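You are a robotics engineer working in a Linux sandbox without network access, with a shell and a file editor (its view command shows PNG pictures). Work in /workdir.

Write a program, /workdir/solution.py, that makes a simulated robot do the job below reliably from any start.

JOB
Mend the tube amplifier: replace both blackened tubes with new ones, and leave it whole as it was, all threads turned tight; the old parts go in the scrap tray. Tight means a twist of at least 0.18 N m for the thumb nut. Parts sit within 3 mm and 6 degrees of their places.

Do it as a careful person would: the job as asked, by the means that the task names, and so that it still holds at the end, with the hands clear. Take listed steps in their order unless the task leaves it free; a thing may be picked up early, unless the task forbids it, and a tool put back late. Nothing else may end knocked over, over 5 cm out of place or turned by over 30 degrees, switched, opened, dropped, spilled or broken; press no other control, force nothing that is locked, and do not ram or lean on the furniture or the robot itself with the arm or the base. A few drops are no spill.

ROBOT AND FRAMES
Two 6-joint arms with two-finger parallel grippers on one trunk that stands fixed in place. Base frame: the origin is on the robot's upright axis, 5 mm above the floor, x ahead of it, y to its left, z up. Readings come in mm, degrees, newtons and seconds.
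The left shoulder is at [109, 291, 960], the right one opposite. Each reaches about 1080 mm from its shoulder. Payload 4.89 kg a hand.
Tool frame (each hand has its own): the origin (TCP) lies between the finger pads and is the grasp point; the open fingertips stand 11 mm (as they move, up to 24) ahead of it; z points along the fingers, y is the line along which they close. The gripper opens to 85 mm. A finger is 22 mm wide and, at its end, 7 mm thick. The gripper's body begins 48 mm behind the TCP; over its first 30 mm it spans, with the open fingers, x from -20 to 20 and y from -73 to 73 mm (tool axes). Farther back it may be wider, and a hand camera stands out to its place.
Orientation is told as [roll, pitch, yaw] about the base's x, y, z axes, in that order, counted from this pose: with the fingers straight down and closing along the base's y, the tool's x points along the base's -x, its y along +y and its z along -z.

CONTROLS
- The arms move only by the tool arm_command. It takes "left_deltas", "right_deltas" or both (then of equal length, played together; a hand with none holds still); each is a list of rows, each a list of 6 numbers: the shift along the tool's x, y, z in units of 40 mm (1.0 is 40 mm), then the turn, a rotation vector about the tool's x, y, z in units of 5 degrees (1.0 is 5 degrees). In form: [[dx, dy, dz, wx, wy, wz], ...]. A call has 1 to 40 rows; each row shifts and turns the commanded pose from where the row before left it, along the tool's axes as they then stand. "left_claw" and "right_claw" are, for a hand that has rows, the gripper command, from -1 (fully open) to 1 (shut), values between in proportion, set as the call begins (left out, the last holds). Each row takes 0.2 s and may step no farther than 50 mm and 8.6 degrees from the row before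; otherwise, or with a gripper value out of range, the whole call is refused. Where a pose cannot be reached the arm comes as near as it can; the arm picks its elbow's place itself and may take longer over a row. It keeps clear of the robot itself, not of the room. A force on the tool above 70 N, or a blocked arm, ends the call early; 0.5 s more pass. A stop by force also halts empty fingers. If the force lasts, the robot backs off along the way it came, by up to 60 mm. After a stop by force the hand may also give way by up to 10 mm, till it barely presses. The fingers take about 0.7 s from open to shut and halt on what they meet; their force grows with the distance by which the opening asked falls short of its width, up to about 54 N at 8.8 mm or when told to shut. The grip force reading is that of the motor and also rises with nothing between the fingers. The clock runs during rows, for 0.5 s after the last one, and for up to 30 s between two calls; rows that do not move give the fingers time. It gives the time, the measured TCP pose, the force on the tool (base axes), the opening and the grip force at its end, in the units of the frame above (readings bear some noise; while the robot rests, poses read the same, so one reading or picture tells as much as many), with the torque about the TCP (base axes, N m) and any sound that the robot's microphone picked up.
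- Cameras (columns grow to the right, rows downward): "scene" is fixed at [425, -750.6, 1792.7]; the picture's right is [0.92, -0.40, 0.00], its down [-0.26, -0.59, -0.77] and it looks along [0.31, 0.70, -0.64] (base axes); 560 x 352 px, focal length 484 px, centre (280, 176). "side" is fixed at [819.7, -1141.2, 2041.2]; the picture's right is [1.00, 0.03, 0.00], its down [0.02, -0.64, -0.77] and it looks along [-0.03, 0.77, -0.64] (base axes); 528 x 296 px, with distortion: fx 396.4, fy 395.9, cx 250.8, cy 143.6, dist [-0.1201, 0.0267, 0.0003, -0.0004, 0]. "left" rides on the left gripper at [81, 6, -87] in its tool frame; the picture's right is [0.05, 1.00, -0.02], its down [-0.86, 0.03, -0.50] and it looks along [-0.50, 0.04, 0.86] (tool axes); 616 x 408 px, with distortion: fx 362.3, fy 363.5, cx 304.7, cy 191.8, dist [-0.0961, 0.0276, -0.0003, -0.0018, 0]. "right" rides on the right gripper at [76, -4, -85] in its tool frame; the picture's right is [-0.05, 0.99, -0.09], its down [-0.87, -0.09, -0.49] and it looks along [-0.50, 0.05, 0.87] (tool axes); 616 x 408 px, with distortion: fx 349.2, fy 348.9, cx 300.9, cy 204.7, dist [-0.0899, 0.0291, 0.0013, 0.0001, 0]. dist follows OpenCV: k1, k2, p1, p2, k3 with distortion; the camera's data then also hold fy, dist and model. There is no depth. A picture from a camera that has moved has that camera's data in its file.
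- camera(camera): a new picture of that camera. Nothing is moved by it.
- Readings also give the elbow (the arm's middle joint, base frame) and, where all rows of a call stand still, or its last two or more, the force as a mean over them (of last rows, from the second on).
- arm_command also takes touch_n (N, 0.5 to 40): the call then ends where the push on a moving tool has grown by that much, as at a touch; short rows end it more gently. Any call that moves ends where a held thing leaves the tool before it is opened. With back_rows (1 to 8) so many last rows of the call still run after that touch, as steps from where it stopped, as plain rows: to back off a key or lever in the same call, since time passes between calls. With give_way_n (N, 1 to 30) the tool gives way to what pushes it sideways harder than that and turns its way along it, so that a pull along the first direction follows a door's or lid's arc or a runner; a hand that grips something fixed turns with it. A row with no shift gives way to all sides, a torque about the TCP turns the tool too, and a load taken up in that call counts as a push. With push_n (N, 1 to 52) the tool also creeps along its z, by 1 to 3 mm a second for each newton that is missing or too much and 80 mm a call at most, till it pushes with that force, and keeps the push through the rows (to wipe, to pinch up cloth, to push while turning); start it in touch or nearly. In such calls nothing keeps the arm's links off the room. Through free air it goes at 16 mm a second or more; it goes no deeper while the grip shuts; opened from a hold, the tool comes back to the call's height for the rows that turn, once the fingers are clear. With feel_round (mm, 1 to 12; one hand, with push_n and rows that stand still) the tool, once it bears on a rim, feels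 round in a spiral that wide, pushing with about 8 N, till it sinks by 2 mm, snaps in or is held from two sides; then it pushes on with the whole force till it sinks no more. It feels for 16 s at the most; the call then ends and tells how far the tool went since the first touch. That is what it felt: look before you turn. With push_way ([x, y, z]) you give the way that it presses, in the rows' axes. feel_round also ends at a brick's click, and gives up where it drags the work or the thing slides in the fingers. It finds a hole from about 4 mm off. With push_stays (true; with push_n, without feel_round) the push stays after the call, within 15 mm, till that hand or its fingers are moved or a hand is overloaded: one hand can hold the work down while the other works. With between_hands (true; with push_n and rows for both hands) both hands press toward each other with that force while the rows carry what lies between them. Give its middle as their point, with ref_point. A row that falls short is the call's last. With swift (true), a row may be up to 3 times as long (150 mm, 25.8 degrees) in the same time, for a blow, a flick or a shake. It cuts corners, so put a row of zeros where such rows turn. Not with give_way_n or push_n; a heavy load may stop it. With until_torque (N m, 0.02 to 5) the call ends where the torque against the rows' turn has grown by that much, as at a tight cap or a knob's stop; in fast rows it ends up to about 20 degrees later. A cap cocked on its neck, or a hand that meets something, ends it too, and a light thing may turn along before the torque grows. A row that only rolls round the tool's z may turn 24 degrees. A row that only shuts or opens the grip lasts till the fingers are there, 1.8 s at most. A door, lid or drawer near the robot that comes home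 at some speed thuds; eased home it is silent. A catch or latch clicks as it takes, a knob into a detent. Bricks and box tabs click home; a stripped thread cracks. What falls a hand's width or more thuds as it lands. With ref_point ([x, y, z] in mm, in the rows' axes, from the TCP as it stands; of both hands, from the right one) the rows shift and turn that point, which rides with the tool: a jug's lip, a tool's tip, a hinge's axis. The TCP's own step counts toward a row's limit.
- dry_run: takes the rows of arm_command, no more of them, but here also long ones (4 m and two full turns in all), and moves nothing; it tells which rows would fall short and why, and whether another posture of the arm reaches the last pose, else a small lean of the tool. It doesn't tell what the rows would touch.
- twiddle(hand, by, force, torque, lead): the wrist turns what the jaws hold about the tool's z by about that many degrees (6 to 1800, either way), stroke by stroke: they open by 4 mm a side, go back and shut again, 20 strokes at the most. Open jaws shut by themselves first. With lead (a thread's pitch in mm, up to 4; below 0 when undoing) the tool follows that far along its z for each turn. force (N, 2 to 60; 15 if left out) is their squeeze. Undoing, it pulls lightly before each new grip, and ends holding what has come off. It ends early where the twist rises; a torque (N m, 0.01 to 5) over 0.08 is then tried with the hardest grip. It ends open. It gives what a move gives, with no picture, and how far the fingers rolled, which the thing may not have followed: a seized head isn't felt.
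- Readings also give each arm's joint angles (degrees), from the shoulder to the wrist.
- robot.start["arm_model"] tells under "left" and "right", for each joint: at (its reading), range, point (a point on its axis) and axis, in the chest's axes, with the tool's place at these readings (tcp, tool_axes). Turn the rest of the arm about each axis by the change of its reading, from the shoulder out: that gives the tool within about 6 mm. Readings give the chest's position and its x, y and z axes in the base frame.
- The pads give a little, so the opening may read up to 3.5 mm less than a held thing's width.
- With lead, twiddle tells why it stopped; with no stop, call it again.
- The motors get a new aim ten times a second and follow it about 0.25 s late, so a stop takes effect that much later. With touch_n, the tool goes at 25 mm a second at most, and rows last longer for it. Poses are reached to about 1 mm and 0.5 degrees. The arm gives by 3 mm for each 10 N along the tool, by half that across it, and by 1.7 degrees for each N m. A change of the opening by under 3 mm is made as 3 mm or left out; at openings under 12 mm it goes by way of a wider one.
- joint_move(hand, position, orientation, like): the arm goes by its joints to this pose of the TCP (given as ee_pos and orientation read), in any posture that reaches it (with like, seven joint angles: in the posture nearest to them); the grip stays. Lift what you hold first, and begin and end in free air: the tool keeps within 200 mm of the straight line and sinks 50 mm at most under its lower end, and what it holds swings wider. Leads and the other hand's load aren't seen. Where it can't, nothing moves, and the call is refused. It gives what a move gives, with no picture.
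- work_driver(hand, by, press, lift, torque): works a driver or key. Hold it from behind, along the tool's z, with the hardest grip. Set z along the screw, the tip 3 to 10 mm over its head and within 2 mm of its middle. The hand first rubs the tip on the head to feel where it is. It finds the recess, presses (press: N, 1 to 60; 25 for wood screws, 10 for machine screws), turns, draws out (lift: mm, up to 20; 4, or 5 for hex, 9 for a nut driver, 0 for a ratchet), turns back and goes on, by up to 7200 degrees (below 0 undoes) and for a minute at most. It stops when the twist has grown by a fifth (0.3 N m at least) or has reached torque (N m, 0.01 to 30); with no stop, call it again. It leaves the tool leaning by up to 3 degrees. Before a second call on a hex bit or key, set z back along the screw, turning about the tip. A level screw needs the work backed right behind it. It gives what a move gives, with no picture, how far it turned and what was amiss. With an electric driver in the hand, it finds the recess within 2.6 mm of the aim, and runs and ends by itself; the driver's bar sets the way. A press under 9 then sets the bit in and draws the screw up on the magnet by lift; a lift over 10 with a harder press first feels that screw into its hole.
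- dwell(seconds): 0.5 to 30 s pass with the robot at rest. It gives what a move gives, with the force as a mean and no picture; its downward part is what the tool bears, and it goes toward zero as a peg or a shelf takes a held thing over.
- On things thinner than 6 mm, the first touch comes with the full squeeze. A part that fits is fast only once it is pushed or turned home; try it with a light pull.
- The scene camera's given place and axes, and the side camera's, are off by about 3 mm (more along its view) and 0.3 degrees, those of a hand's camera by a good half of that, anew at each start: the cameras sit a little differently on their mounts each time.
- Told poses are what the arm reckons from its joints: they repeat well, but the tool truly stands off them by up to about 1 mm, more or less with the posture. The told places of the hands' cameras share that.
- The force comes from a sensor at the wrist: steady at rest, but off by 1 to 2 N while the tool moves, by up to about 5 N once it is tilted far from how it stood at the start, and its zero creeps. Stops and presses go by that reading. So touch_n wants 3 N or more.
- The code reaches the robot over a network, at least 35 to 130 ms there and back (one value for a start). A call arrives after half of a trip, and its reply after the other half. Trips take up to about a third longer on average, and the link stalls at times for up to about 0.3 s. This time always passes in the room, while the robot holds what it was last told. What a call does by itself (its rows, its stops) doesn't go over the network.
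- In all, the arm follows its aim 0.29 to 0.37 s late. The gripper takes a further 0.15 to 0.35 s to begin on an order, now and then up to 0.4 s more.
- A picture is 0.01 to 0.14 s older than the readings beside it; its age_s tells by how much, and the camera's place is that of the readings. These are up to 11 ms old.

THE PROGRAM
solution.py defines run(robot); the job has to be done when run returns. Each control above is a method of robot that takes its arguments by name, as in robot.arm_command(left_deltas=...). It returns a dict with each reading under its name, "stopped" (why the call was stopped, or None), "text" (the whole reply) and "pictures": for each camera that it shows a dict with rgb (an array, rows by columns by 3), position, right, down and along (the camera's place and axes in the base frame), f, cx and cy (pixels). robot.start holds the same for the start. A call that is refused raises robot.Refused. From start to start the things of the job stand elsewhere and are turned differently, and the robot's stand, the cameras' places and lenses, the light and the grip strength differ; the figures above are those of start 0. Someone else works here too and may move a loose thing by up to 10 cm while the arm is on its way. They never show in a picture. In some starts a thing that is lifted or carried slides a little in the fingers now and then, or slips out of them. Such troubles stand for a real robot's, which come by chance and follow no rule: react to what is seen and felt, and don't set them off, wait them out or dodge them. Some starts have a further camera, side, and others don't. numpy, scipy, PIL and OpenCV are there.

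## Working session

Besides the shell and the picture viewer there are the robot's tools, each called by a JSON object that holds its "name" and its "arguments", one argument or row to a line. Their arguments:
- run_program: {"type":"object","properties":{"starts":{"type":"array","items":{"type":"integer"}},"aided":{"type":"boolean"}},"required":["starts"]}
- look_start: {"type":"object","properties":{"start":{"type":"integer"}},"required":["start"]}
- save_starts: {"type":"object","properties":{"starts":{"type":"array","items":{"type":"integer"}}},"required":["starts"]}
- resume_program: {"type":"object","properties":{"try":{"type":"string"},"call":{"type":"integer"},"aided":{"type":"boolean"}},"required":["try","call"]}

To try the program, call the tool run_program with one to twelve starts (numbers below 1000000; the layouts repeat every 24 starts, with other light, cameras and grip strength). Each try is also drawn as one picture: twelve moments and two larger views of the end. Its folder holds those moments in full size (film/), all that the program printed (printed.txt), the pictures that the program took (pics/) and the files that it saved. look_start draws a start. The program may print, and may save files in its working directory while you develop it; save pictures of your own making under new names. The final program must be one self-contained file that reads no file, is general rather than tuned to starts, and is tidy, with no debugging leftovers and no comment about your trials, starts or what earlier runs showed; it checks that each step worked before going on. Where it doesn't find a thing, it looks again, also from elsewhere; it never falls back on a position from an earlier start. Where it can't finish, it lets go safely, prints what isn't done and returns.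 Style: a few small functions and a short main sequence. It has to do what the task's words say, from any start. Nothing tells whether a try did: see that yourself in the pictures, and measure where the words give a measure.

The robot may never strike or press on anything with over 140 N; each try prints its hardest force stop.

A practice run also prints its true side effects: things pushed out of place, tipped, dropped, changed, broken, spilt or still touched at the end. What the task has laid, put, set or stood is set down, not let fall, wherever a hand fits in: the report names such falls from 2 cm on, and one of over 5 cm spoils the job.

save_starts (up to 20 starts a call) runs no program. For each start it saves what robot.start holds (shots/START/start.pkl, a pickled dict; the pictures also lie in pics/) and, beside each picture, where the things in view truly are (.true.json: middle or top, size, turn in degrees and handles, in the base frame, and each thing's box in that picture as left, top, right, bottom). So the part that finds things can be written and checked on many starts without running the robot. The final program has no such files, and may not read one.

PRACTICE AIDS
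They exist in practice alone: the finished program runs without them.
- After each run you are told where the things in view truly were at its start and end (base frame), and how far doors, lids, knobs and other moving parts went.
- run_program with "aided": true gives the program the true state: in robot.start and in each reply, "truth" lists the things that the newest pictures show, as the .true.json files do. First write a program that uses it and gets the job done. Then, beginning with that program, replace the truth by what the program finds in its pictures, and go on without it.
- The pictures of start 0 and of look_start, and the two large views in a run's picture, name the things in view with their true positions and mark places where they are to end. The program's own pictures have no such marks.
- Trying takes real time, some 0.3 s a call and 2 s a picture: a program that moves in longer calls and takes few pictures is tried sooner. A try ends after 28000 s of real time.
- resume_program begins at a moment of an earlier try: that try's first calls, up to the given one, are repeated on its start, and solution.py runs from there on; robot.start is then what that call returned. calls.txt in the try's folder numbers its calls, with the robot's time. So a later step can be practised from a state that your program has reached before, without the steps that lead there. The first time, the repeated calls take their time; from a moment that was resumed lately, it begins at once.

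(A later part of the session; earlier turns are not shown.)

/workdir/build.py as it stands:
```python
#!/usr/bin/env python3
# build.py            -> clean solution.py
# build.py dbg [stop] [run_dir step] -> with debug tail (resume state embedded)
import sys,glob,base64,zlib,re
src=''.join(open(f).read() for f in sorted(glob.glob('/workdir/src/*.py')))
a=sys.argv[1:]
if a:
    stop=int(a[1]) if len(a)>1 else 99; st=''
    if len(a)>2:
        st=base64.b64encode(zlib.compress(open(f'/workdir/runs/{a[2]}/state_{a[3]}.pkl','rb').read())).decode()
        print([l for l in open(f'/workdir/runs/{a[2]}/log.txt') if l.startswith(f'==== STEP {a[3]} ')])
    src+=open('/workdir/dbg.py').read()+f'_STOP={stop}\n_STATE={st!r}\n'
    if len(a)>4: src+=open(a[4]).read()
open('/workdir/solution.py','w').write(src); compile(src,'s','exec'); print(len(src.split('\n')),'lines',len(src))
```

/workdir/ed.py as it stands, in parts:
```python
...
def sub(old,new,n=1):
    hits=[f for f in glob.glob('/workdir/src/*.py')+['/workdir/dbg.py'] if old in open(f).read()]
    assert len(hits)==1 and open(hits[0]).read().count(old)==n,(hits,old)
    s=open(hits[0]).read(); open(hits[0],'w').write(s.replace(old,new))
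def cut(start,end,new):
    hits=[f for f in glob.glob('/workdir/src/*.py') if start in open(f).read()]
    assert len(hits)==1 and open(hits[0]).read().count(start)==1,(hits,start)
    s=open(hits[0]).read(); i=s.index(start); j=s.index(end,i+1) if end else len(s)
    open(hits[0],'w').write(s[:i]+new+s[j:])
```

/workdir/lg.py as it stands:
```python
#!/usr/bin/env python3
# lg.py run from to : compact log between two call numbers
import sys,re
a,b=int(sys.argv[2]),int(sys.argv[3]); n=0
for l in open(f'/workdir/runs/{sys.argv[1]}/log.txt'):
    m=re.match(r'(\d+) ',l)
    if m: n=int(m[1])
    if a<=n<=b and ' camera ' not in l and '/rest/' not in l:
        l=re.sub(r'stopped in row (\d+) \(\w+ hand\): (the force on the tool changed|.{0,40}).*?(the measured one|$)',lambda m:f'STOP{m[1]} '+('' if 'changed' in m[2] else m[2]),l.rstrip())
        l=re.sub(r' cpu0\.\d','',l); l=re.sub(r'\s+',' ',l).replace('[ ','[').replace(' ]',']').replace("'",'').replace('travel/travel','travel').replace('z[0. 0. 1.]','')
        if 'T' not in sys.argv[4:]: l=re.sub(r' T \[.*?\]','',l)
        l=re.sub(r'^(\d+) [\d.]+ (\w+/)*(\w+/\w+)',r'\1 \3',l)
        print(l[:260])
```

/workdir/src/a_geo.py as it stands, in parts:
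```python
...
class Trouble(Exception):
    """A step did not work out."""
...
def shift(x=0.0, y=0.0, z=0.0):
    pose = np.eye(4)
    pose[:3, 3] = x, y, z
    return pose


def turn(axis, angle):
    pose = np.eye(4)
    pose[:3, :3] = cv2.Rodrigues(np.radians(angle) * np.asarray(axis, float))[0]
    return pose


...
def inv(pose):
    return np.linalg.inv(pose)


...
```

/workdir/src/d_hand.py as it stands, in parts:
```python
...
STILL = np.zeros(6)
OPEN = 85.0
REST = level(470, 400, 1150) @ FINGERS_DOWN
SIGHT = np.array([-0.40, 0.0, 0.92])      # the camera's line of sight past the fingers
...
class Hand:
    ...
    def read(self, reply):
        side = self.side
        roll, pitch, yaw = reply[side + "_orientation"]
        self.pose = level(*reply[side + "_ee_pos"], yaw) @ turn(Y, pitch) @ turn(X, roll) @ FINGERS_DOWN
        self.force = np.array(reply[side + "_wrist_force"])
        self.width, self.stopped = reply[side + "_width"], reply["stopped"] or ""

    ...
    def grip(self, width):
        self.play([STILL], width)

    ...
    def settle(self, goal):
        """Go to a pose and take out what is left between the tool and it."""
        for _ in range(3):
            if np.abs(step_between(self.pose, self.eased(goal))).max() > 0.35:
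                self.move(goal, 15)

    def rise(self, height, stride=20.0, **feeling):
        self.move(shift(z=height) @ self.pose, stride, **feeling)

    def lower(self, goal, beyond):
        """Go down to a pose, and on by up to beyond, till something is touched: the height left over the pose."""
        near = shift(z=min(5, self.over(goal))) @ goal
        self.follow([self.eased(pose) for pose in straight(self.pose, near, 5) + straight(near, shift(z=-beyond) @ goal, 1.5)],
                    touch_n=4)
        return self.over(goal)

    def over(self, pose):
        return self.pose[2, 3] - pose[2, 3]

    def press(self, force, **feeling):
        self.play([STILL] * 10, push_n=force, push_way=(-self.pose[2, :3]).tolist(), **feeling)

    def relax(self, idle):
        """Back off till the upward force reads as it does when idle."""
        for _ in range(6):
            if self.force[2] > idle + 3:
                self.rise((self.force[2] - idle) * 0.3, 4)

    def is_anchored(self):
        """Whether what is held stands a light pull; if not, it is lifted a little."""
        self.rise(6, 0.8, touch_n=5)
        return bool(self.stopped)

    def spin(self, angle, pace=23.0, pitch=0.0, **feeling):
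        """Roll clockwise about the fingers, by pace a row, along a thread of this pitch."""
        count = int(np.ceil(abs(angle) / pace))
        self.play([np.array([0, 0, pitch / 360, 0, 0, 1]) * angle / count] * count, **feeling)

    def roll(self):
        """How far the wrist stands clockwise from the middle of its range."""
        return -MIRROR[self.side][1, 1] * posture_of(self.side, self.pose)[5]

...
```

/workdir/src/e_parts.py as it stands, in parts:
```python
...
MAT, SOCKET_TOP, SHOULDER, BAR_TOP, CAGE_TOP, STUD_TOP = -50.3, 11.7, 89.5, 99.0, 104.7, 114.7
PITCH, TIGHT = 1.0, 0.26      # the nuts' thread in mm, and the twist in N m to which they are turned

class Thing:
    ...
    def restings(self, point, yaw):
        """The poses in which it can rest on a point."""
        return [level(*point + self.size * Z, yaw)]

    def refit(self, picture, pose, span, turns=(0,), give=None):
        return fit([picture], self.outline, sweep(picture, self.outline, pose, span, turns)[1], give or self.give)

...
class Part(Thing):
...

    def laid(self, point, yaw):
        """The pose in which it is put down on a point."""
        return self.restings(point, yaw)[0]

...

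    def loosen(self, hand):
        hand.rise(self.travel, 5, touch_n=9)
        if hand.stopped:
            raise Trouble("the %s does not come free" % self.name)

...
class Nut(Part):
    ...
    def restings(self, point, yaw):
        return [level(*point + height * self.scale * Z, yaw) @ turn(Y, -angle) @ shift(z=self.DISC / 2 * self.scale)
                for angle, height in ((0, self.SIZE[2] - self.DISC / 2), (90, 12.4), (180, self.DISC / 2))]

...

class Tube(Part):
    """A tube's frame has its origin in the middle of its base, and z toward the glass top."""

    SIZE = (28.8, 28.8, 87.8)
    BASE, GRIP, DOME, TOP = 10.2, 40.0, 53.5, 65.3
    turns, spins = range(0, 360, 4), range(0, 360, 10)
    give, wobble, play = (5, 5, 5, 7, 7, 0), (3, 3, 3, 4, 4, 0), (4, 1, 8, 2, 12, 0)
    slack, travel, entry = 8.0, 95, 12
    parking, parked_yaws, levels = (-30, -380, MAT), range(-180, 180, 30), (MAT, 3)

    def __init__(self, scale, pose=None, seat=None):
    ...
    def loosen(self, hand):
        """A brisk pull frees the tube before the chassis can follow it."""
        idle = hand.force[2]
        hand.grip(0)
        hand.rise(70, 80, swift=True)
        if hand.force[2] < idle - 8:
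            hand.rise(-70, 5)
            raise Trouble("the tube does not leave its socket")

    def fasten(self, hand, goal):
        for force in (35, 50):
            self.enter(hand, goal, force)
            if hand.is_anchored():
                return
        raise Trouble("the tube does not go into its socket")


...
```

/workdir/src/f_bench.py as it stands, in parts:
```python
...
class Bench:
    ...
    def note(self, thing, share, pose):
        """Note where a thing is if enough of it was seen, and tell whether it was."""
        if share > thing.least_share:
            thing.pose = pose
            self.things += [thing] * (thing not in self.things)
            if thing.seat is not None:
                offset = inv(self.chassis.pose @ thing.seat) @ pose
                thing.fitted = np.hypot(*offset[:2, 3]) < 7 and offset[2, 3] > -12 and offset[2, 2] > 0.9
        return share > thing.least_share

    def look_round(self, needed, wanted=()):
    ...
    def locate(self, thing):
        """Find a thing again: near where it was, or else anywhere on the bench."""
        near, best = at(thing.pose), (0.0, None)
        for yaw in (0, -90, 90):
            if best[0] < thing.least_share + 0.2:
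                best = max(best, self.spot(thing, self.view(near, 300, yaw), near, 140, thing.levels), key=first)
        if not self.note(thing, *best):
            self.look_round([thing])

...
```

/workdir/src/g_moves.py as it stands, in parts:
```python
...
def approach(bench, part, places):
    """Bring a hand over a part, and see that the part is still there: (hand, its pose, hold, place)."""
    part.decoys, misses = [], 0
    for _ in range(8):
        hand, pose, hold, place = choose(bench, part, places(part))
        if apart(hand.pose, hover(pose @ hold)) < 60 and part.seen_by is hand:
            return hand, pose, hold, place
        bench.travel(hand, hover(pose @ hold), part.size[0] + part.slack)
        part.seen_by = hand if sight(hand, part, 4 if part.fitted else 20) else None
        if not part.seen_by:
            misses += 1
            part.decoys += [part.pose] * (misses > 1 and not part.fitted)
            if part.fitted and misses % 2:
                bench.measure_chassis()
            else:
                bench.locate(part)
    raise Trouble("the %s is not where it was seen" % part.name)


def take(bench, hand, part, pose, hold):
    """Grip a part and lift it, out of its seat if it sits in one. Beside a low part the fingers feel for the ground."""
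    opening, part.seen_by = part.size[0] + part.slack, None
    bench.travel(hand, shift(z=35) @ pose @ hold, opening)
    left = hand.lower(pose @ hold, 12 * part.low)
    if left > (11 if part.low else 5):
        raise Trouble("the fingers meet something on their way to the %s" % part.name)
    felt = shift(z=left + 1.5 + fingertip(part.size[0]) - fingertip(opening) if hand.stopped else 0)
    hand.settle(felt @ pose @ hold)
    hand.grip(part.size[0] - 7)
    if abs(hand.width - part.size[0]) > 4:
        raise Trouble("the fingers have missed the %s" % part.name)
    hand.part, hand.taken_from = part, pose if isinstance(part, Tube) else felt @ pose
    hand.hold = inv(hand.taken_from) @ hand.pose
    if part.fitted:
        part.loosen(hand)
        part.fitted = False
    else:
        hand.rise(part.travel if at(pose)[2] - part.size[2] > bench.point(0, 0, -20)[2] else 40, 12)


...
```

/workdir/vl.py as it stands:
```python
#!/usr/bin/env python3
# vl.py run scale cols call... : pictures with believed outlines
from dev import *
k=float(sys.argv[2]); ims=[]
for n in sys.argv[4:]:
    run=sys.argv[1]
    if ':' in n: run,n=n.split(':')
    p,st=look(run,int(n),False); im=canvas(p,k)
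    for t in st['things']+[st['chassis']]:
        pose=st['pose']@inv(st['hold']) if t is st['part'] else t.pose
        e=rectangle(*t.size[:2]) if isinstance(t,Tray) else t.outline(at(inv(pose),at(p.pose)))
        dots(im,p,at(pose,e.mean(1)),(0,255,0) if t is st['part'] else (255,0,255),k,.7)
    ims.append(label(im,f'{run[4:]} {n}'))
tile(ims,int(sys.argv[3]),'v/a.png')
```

View /workdir/v/a.png

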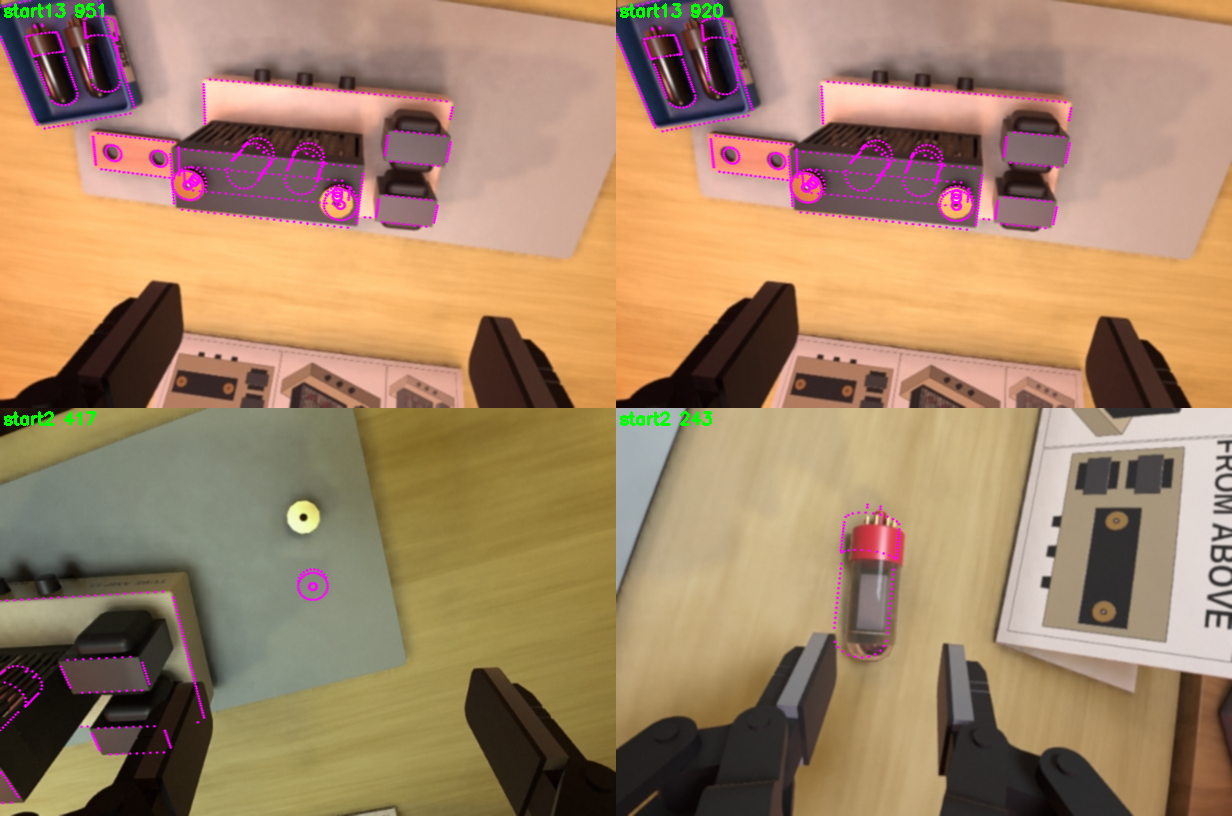

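```bash
cd /workdir && cat ed.py && cat > e30.py <<'E'
from ed import *
sub('PITCH, TIGHT = 1.0, 0.26 ', 'PITCH, TIGHT = 1.0, 0.3 ')
sub('''        self.force = np.array(reply[side + "_wrist_force"])
''','''        self.force, self.twist = np.array(reply[side + "_wrist_force"]), reply[side + "_wrist_torque"][2]
''')
sub("count = int(np.ceil(abs(angle) / pace))","count = max(1, int(np.ceil(abs(angle) / pace)))")
cut('''    def loosen(self, hand):
        for _ in range(15):''','''

class Tube(Part):''','''    def regrip(self, hand, roll, squeeze):
        """Let go, wind the wrist to a roll and grip again."""
        hand.grip(self.size[0] + 9)
        hand.spin(roll - hand.roll())
        self.grip(hand, squeeze)

    def loosen(self, hand):
        for stroke in range(15):
            self.regrip(hand, 160, 5 if stroke else HARDEST)
            hand.spin(-320, pitch=PITCH)
            if not hand.is_anchored():
                return super().loosen(hand)
        raise Trouble("the thumb nut does not come off")

    def start_thread(self, hand, goal):
        mouth = shift(z=self.entry) @ goal @ inv(hand.hold) @ turn(Z, hand.roll() + 160) @ hand.hold
        hand.spin(-160 - hand.roll())
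        hand.settle(shift(z=5) @ mouth)
        idle = hand.force[2]
        if hand.lower(mouth, 8) > -1:
            hand.press(8, feel_round=4)
        hand.spin(320, 8, push_n=6)
        hand.relax(idle)
        if not hand.is_anchored():
            raise Trouble("the thumb nut does not take the thread")

    def tighten(self, hand):
        """Turn it on in small steps, and tell whether the twist has come up to TIGHT in three of them running."""
        self.regrip(hand, -60, HARDEST)
        running = 0
        for _ in range(30):
            hand.spin(4, pitch=PITCH)
            running = running + 1 if hand.twist > TIGHT else 0
            if running == 3:
                return True
        return False

    def fasten(self, hand, goal):
        self.start_thread(hand, goal)
        for stroke in range(12):
            self.regrip(hand, -160, 3)
            hand.spin(320, 23 if stroke < 6 else 8, PITCH, until_torque=0.1)
            if (hand.stopped or stroke > 7) and self.tighten(hand):
                if hand.over(goal) > 4:
                    raise Trouble("the thumb nut jams over the cage")
                return
        raise Trouble("the thumb nut does not come tight")
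''')
sub('''    def loosen(self, hand):
        hand.rise(self.travel, 5, touch_n=9)''','''    def grip(self, hand, squeeze):
        hand.grip(self.size[0] - squeeze)
        if abs(hand.width - self.size[0]) > 4:
            raise Trouble("the fingers have missed the %s" % self.name)

    def loosen(self, hand):
        hand.rise(self.travel, 5, touch_n=9)''')
sub('''    hand.grip(part.size[0] - 7)
    if abs(hand.width - part.size[0]) > 4:
        raise Trouble("the fingers have missed the %s" % part.name)
''','''    part.grip(hand, 7)
''')
sub("        hand.grip(0)\n","        self.grip(hand, HARDEST)\n")
sub("OPEN = 85.0\n","OPEN, HARDEST = 85.0, 15.0                # the widest opening, and the squeeze that gives the hardest grip\n")
sub("hand.lower(pose @ hold, 12 * part.low)","hand.lower(pose @ hold, 20 * part.low)")
sub("for force in (35, 50):","for force in (38, 52):")
sub('''offset[2, 2] > 0.9
''','''offset[2, 2] > 0.9
                thing.pose = self.chassis.pose @ thing.seat if thing.fitted else pose
''')
sub("        for yaw in (0, -90, 90):\n            if best[0]","        for yaw in np.roll((0, -90, 90), thing.mishaps // 2):\n            if best[0]")
sub('''    part.decoys, misses = [], 0
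''','''    part.decoys, misses = [], 0
    if part.mishaps > 1 and not part.fitted:
        bench.locate(part)
''')
sub('''    def laid(self, point, yaw):
        return self.restings(point, yaw)[1 if''','''    def refit(self, *arguments, **options):
        """Seen on its rim it is easily mistaken, so such a match counts for less."""
        share, pose = super().refit(*arguments, **options)
        return share - 0.2 * (abs(pose[2, 2]) < 0.7), pose

    def laid(self, point, yaw):
        return self.restings(point, yaw)[1 if''')
E
python e30.py && ./build.py dbg && grep -n "check_hold" -B1 runs/020_start{2,4,14,13}/log.txt | grep -i "scrap/put" | head -8
```

```text
import glob
def sub(old,new,n=1):
    hits=[f for f in glob.glob('/workdir/src/*.py')+['/workdir/dbg.py'] if old in open(f).read()]
    assert len(hits)==1 and open(hits[0]).read().count(old)==n,(hits,old)
    s=open(hits[0]).read(); open(hits[0],'w').write(s.replace(old,new))
def cut(start,end,new):
    hits=[f for f in glob.glob('/workdir/src/*.py') if start in open(f).read()]
    assert len(hits)==1 and open(hits[0]).read().count(start)==1,(hits,start)
    s=open(hits[0]).read(); i=s.index(start); j=s.index(end,i+1) if end else len(s)
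    open(hits[0],'w').write(s[:i]+new+s[j:])
1454 lines 70328
runs/020_start2/log.txt:204:150 scrap/put/check_hold/look camera right
runs/020_start2/log.txt:241:176 scrap/put/check_hold/look camera right
runs/020_start4/log.txt:217:165 scrap/put/check_hold/look camera left
runs/020_start4/log.txt:251:188 scrap/put/check_hold/look camera left
runs/020_start14/log.txt:198:144 scrap/put/check_hold/look camera left
runs/020_start14/log.txt:233:168 scrap/put/check_hold/look camera left
runs/020_start13/log.txt:224:171 scrap/put/check_hold/look camera left
runs/020_start13/log.txt:257:193 scrap/put/check_hold/look camera left
```

```bash
cd /workdir && python vl.py 020_start2 0.75 3 150 176 020_start4:165 020_start4:188 020_start14:168 020_start13:193
```

```text
(no output)
```

View /workdir/v/a.png

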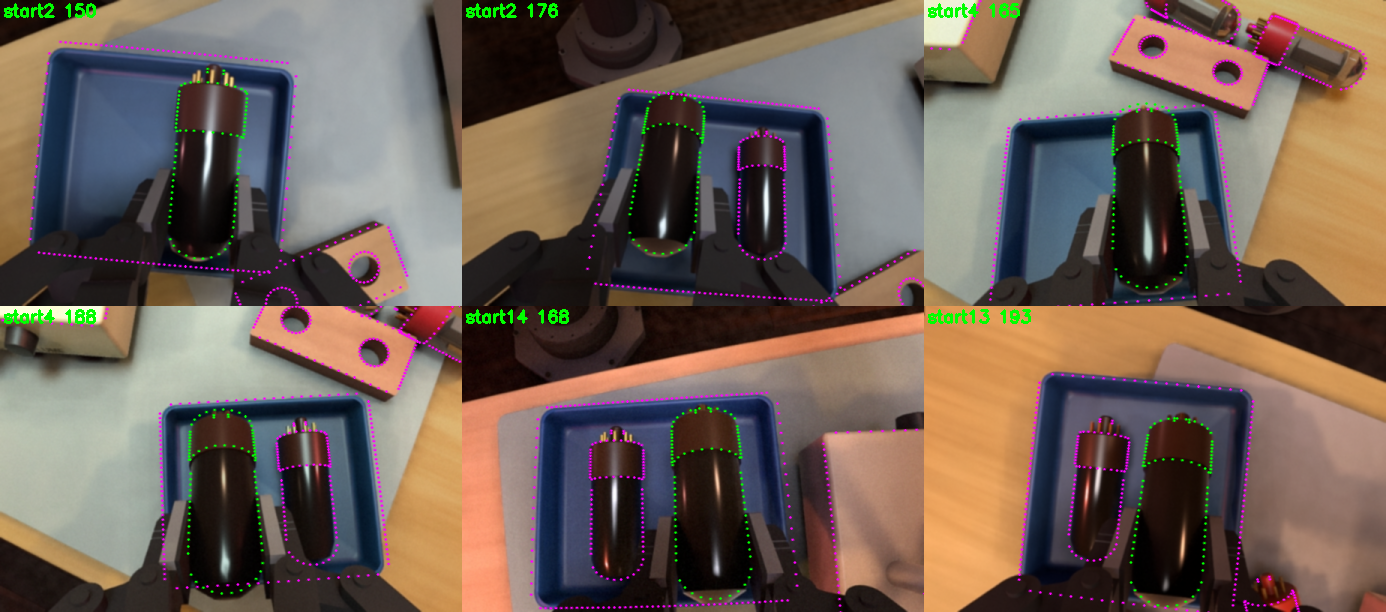

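{"name": "run_program", "arguments": {
  "starts": [33,34,35,12,39,40],
  "aided": true
}}

```text
start 33: the program ran to its end; ended at 1219 s after 679 calls; force stops 0; side effects: none; picture: runs/024_start33/film.png
truly, at the start (base frame, mm): tube cage middle [768.0, 252.0, 845.0], turned -88.0 degrees; red-based tube middle [890.0, 48.0, 756.0], turned 3.0 degrees; red-based tube middle [804.0, -36.0, 755.0], turned -160.0 degrees; thumb nut middle [766.0, 312.0, 905.0], turned -110.0 degrees; thumb nut middle [771.0, 191.0, 904.0], turned -88.0 degrees; blackened tube middle [767.0, 278.0, 837.0], turned -88.0 degrees; blackened tube middle [769.0, 225.0, 837.0], turned -88.0 degrees; scrap tray top [711.0, 26.0, 745.0], turned 162.0 degrees
truly, at the end (base frame, mm): tube cage middle [770.0, 250.0, 845.0], turned -89.0 degrees; red-based tube middle [769.0, 277.0, 838.0], turned 85.0 degrees; red-based tube middle [771.0, 225.0, 837.0], turned -81.0 degrees; thumb nut middle [768.0, 312.0, 904.0], turned -5.0 degrees; thumb nut middle [773.0, 191.0, 904.0], turned -136.0 degrees; blackened tube middle [733.0, 18.0, 760.0], turned 164.0 degrees; blackened tube middle [692.0, 31.0, 760.0], turned 172.0 degrees; scrap tray top [713.0, 25.0, 745.0], turned 161.0 degrees
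[307 661s] Trying anew, as the fingers have missed the retainer bar
[678 1215s] done to step 11

start 34: the program ran to its end; ended at 1071 s after 527 calls; force stops 0; side effects: none; picture: runs/024_start34/film.png
truly, at the start (base frame, mm): tube cage middle [908.0, 263.0, 858.0], turned -103.0 degrees; red-based tube middle [946.0, 69.0, 770.0], turned 57.0 degrees; red-based tube middle [785.0, -121.0, 761.0], turned 80.0 degrees; thumb nut middle [922.0, 321.0, 918.0], turned -43.0 degrees; thumb nut middle [894.0, 204.0, 917.0], turned 2.0 degrees; blackened tube middle [914.0, 288.0, 850.0], turned -103.0 degrees; scrap tray top [762.0, 88.0, 759.0], turned 167.0 degrees
truly, at the end (base frame, mm): tube cage middle [908.0, 262.0, 858.0], turned -103.0 degrees; red-based tube middle [903.0, 237.0, 850.0], turned -77.0 degrees; red-based tube middle [915.0, 288.0, 850.0], turned 76.0 degrees; thumb nut middle [923.0, 321.0, 917.0], turned 57.0 degrees; thumb nut middle [895.0, 204.0, 917.0], turned 145.0 degrees; blackened tube middle [791.0, 79.0, 774.0], turned 157.0 degrees; blackened tube middle [735.0, 93.0, 774.0], turned 177.0 degrees; scrap tray top [763.0, 88.0, 759.0], turned 167.0 degrees
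[526 1067s] done to step 11

start 35: the program ran to its end; ended at 1513 s after 652 calls; force stops 0; side effects: none; picture: runs/024_start35/film.png
truly, at the start (base frame, mm): tube cage middle [873.0, 80.0, 846.0], turned -94.0 degrees; red-based tube middle [838.0, -93.0, 789.0], turned -13.0 degrees; red-based tube middle [842.0, -217.0, 754.0], turned 175.0 degrees; thumb nut middle [877.0, 138.0, 903.0], turned 77.0 degrees; thumb nut middle [870.0, 23.0, 903.0], turned 143.0 degrees; blackened tube middle [875.0, 105.0, 839.0], turned -94.0 degrees; scrap tray top [751.0, -98.0, 752.0], turned 80.0 degrees; scrap tray middle [751.0, -98.0, 763.0], turned 80.0 degrees
truly, at the end (base frame, mm): tube cage middle [874.0, 81.0, 846.0], turned -94.0 degrees; red-based tube middle [872.0, 56.0, 839.0], turned -101.0 degrees; red-based tube middle [876.0, 106.0, 839.0], turned -148.0 degrees; thumb nut middle [826.0, 374.0, 754.0], turned 65.0 degrees; thumb nut middle [899.0, 374.0, 754.0], turned 81.0 degrees; blackened tube middle [749.0, -111.0, 766.0], turned -95.0 degrees; blackened tube middle [754.0, -78.0, 766.0], turned 70.0 degrees; scrap tray top [751.0, -97.0, 752.0], turned 80.0 degrees; amplifier chassis middle [871.0, 118.0, 827.0], turned -94.0 degrees; repair board middle [837.0, 135.0, 750.0], turned -96.0 degrees
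[193 437s] Trying anew, as the fingers meet something on their way to the new tube
[205 468s] Trying anew, as the fingers meet something on their way to the new tube
[223 523s] Trying anew, as the fingers meet something on their way to the new tube
[241 576s] Trying anew, as the fingers meet something on their way to the new tube
[258 626s] Trying anew, as the fingers meet something on their way to the new tube
[274 672s] Trying anew, as the fingers meet something on their way to the new tube
[652 1513s] FAILED Traceback (most recent call last):
  File "solution.py", line 1446, in run
    work(bench, action, part)
    ~~~~^^^^^^^^^^^^^^^^^^^^^
  File "solution.py", line 1353, in work
    raise Trouble("the %s cannot be brought to its place" % part.name)
<run_path>.Trouble: the thumb nut cannot be brought to its place

start 12: the program ran to its end; ended at 934 s after 475 calls; force stops 0; side effects: none; picture: runs/024_start12/film.png
truly, at the start (base frame, mm): tube cage middle [764.0, 325.0, 854.0], turned -89.0 degrees; red-based tube middle [890.0, 145.0, 764.0], turned -113.0 degrees; red-based tube middle [865.0, 46.0, 765.0], turned 95.0 degrees; thumb nut middle [763.0, 386.0, 914.0], turned 17.0 degrees; thumb nut middle [765.0, 264.0, 914.0], turned -89.0 degrees; blackened tube middle [764.0, 351.0, 846.0], turned -89.0 degrees; blackened tube middle [764.0, 298.0, 846.0], turned -89.0 degrees; scrap tray top [696.0, 122.0, 754.0], turned 68.0 degrees; amplifier chassis middle [757.0, 364.0, 834.0], turned -89.0 degrees
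truly, at the end (base frame, mm): tube cage middle [763.0, 325.0, 854.0], turned -90.0 degrees; red-based tube middle [763.0, 352.0, 846.0], turned -146.0 degrees; red-based tube middle [764.0, 298.0, 846.0], turned -84.0 degrees; thumb nut middle [763.0, 386.0, 914.0], turned 6.0 degrees; thumb nut middle [764.0, 264.0, 914.0], turned -93.0 degrees; blackened tube middle [684.0, 93.0, 769.0], turned -110.0 degrees; blackened tube middle [703.0, 141.0, 769.0], turned -102.0 degrees; scrap tray top [696.0, 122.0, 754.0], turned 68.0 degrees
[474 931s] done to step 11

start 39: the program ran to its end; ended at 1129 s after 628 calls; force stops 0; side effects: none; picture: runs/024_start39/film.png
truly, at the start (base frame, mm): tube cage middle [888.0, 360.0, 859.0], turned -115.0 degrees; red-based tube middle [977.0, 254.0, 769.0], turned 163.0 degrees; red-based tube middle [921.0, 64.0, 769.0], turned 108.0 degrees; thumb nut middle [914.0, 416.0, 920.0], turned -174.0 degrees; thumb nut middle [861.0, 304.0, 919.0], turned -115.0 degrees; blackened tube middle [899.0, 384.0, 851.0], turned -115.0 degrees; blackened tube middle [876.0, 336.0, 851.0], turned -115.0 degrees; scrap tray top [765.0, 36.0, 755.0], turned 43.0 degrees
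truly, at the end (base frame, mm): tube cage middle [886.0, 359.0, 859.0], turned -116.0 degrees; red-based tube middle [874.0, 334.0, 851.0], turned -107.0 degrees; red-based tube middle [897.0, 383.0, 851.0], turned -146.0 degrees; thumb nut middle [912.0, 414.0, 919.0], turned 115.0 degrees; thumb nut middle [859.0, 303.0, 919.0], turned -149.0 degrees; blackened tube middle [768.0, 48.0, 793.0], turned 23.0 degrees; blackened tube middle [789.0, 7.0, 769.0], turned -44.0 degrees; scrap tray top [765.0, 33.0, 755.0], turned 43.0 degrees
[627 1125s] done to step 11

start 40: the program ran to its end; ended at 650 s after 302 calls; force stops 0; side effects: wj chassis tipped; wj chassis was pushed out of place; picture: runs/024_start40/film.png
truly, at the start (base frame, mm): tube cage middle [848.0, 155.0, 864.0], turned -93.0 degrees; red-based tube middle [875.0, 1.0, 774.0], turned 141.0 degrees; red-based tube middle [878.0, -94.0, 774.0], turned -112.0 degrees; thumb nut middle [851.0, 216.0, 924.0], turned -93.0 degrees; thumb nut middle [844.0, 93.0, 924.0], turned -93.0 degrees; blackened tube middle [849.0, 182.0, 856.0], turned -93.0 degrees; blackened tube middle [846.0, 128.0, 856.0], turned -93.0 degrees; scrap tray top [722.0, -39.0, 762.0], turned 51.0 degrees; scrap tray middle [722.0, -39.0, 773.0], turned 51.0 degrees
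truly, at the end (base frame, mm): tube retainer middle [853.0, 394.0, 764.0], turned -3.0 degrees; tube cage middle [873.0, 611.0, 803.0], turned -3.0 degrees; red-based tube middle [883.0, 27.0, 774.0], turned 82.0 degrees; red-based tube middle [960.0, -159.0, 765.0], turned 32.0 degrees; thumb nut middle [801.0, 466.0, 765.0], turned -161.0 degrees; thumb nut middle [875.0, 449.0, 765.0], turned -115.0 degrees; blackened tube middle [862.0, -216.0, 823.0], turned -163.0 degrees; blackened tube middle [842.0, -233.0, 765.0], turned 143.0 degrees; scrap tray top [722.0, -39.0, 762.0], turned 51.0 degrees; repair board middle [814.0, 186.0, 761.0], turned -101.0 degrees; scrap tray middle [722.0, -39.0, 773.0], turned 51.0 degrees; amplifier chassis middle [870.0, -203.0, 833.0], turned -163.0 degrees; teal band t-shirt middle [680.0, -430.0, 781.0], its own corners (two of the hem, then the upper outer ends) [[601.0, -419.0, 751.0], [674.0, -425.0, 751.0], [709.0, -536.0, 751.0], [641.0, -344.0, 751.0]], the middle of its top edge [757.0, -469.0, 755.0], 20% lying open
[155 350s] Trying anew, as the tube does not leave its socket
[158 365s] Trying anew, as stopped in row 25 (right hand): the held thing left the tool; the commanded pose is now the measured one
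[176 405s] Trying anew, as the chassis is not seen
[190 433s] Trying anew, as the chassis is not seen
[204 460s] Trying anew, as the chassis is not seen
[218 487s] Trying anew, as the chassis is not seen
[232 515s] Trying anew, as the chassis is not seen
[246 542s] Trying anew, as the chassis is not seen
[260 569s] Trying anew, as the chassis is not seen
[274 596s] Trying anew, as the chassis is not seen
[288 623s] Trying anew, as the chassis is not seen
[302 650s] Trying anew, as the chassis is not seen
[302 650s] FAILED Traceback (most recent call last):
  File "solution.py", line 1446, in run
    work(bench, action, part)
    ~~~~^^^^^^^^^^^^^^^^^^^^^
  File "solution.py", line 1353, in work
    raise Trouble("the %s cannot be brought to its place" % part.name)
<run_path>.Trouble: the blackened tube cannot be brought to its place
```

```bash
cd /workdir
./lg.py 024_start40 141 158 T; ./lg.py 024_start39 150 200 | grep -v "move/call l 2" | grep -A40 "STEP 5" | cut -c1-200 | head -30
```

```text
141 move/call l 3 -> [852.2 395.4 858.2] [-0.3 0.1 -3.1] F [-1.1 0.4 -0.9] T [-0.05, -0.15, 0.01] w 29.2 g 0.0
 refit retainer bar 1.00 [852.8 395.5 767.3] y86.8 z[0. 0.01 1.]
==== STEP 4 scrap blackened tube call 142 t 317.3
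143 travel/call l 10 W85.0 -> [839. 169.6 1001.6] [0.3 0. -57.7] F [-1.5 -0.4 -0.8] T [0.09, -0.21, 0.0] w 85.2 g 0.0
145 travel/call l 15 W85.0 -> [847.9 155.5 1000.9] [0.1 0.1 51.5] F [-1. 0.5 -0.3] T [-0.07, -0.15, -0.01] w 85.2 g 0.1
 refit chassis 0.80 [847.6 156.1 809.1] y-3.1 
 refit chassis 0.80 [847.4 156. 809.1] y-3.0 
 measure_chassis [847.5 156. 809.2] y-3.1  cpu1.7
 plan blackened tube -6.1 right slant 60 take [26.6 -56. -58.8] put [-20.7 -22.2 44.9] at [689.1 -44.6 777.6] y140.9 z[0.78 -0.63 0.]
148 travel/call r 21 W37.6 -> [843.1 87.8 936.2] [0.4 -60. 86.4] F [-0.3 -1.8 2.] T [-0.13, -0.02, -0.04] w 38.0 g 0.0
 refit blackened tube 0.76 [845.9 130.2 833.4] y-7.1 z[-0. -0.01 1.]
 plan blackened tube -6.1 right slant 60 take [26.6 -56. -58.8] put [-20.7 -22.2 44.9] at [689.1 -44.6 777.6] y140.9 z[0.78 -0.63 0.]
150 travel/call r 3 W37.6 -> [845.7 117.5 914.8] [-0.2 -59.6 87.2] F [0.5 -2.1 2.1] T [-0.1, 0.04, 0.05] w 38.0 g 0.1
151 lower/call r 12 {touch_n: 4} -> [845.8 117.4 879.5] [0.1 -60.3 86.9] F [-0.1 -2.4 2.2] T [-0.08, 0.01, -0.02] w 38.0 g 0.1
152 grip/call r 1 W22.6 -> [845.4 117.3 879.7] [0.2 -60.3 86.9] F [0.1 -1.9 2.] T [-0.08, 0.02, 0.0] w 29.2 g 54.2
153 grip/call r 1 W14.6 -> [845.4 117.3 879.7] [0.2 -60.3 86.9] F [-0.1 -2.3 2.] T [-0.06, 0.0, -0.01] w 29.2 g 85.8
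154 move/call r 2 {swift: True} -> [845.7 118.2 947.4] [-0.6 -58.5 87.4] F [1.4 -1.7 -19.] T [-1.0, -0.2, 0.01] w 29.2 g 85.7
155 move/call r 15 -> [846.3 116.8 886.8] [0. -63.4 87.2] F [0.3 -6.8 -2.9] T [0.58, -0.26, -0.1] w 29.2 g 83.5
## Trying anew, as the tube does not leave its socket
156 move/call r 9 {touch_n: 5} -> [846. 118.5 888.8] [-0.1 -62.7 87.2] F [0.4 -5.4 -5.6] T [0.24, -0.32, -0.05] w 29.2 g 83.4
157 move/call r 21 {touch_n: 9} -> [845.7 123.4 980.5] [0.2 -60.2 86.9] F [0.2 -1.4 -20.9] T [-1.01, -0.17, 0.01] w 28.9 g 85.9
158 travel/call r 26 -> [799.5 -277.1 828.] [1.6 29.9 -90.8] F [1.3 -1. 0.] T [0.1, 0.05, 0.01] w 14.0 g 0.6 STOP25 the held thing left the tool; the comman pop
## Trying anew, as STOP25 the held thing left the tool; the comman
==== STEP 5 scrap blackened tube call 171 t 370.3
172 travel/call l 12 W85.0 -> [895.3 389.2 1006.8] [0. -0.1 -80.2] F [-0.4 0.2 0.] w 85.0 g 0.1
174 travel/call l 15 W85.0 -> [872.6 366.2 1006.5] [0. 0. 29.8] F [0.3 1. -0.2] w 85.0 g 0.1
 refit chassis 0.82 [887.7 360. 806.7] y-25.2 
 refit chassis 0.82 [888.5 359.8 806.7] y-25.2 
 measure_chassis [887.9 360. 806.8] y-25.2  cpu1.4
 plan blackened tube -3.9 left slant 30 take [22.5 20.4 40.1] put [30. -20.9 148.3] at [790.4 31.8 775.5] y-47.9 z[-0.61 0.68 0.41]
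176 travel/call l 6 W37.5 -> [881.3 366.5 953.] [-0.1 -29.8 45.] F [-0.1 2. -0.6] w 38.1 g 0.1
 refit blackened tube 0.75 [900.4 384.4 828.7] y-27.2 z[0.02 0.02 1.]
 plan blackened tube -3.9 left slant 30 take [22.5 20.4 40.1] put [30. -20.9 148.3] at [790.4 31.8 775.5] y-47.9 z[-0.61 0.68 0.41]
178 travel/call l 3 W37.5 -> [894.1 379.7 916.8] [-0.1 -29.8 45.] F [-0.8 1.5 -1.] w 38.1 g 0.0
179 lower/call l 11 {touch_n: 4} -> [895. 379.3 882.3] [0.2 -30.3 44.4] F [-0.4 1.6 -1.2] w 38.1 g 0.1
183 grip/call l 1 W22.5 -> [894.7 379.4 882.4] [-0.1 -29.8 45.] F [-0.2 1.5 -0.6] w 29.7 g 40.8
184 grip/call l 1 W14.5 -> [894.7 379.4 882.4] [-0.1 -29.8 45.] F [-0.3 2. -1.] w 29.7 g 40.3
 take part in tool [20.7 0.1 49.3] y0.2 z[-0.5 -0. -0.87]
186 travel/call l 19 -> [759.9 66.5 843.] [0.5 36. 132.6] F [-1.1 -0.8 -0.9] w 29.7 g 40.5
 check_hold True 0.81 part in tool [21.7 -0. 47.9] y0.2 z[-0.47 -0. -0.88]
189 lower/call l 27 {touch_n: 4} -> [758.6 66.2 820.3] [-0.1 38. 132.2] F [-2.1 0. 0.5] w 29.7 g 40.7 STOP7 
190 grip/call l 1 W36.5 -> [759.8 65.9 820.2] [-0.1 38. 132.2] F [-1.4 -0.9 -0.3] w 36.8 g 0.0
191 move/call l 4 -> [759.3 66.2 860.3] [-0.1 38. 132.2] F [-1.2 -1.3 -0.8] w 36.8 g 0.0
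192 move/call l 3 -> [744.7 81.6 887.6] [-0.1 38. 132.2] F [-1.6 -1.4 -0.7] w 36.8 g 0.0
 refit blackened tube 0.56 [784.4 36.2 794.8] y-48.4 z[-0.6 0.69 0.41]
194 travel/call l 22 W85.0 -> [723. 63.4 984.5] [-0.5 0.1 -24.9] F [-0.4 0.6 -0.1] w 85.0 g 0.1
 spot scrap tray 1.00 [763.3 35.9 786.2] y42.0 
==== STEP 6 mount new tube call 195 t 410.5
196 travel/call l 12 W85.0 -> [896.7 389. 1008.] [0.1 0.3 -80.6] F [-0.1 0.8 0.3] w 85.0 g 0.1
198 travel/call l 15 W85.0 -> [872.6 365.8 1006.5] [0. 0.1 30.] F [0. 1. -0.3] w 85.0 g 0.0
 refit chassis 0.85 [885.5 358.9 806.7] y-25.1 
 refit chassis 0.86 [886.7 358.7 806.8] y-25.1 
 measure_chassis [885.8 358.9 806.8] y-25.2  cpu1.5
```

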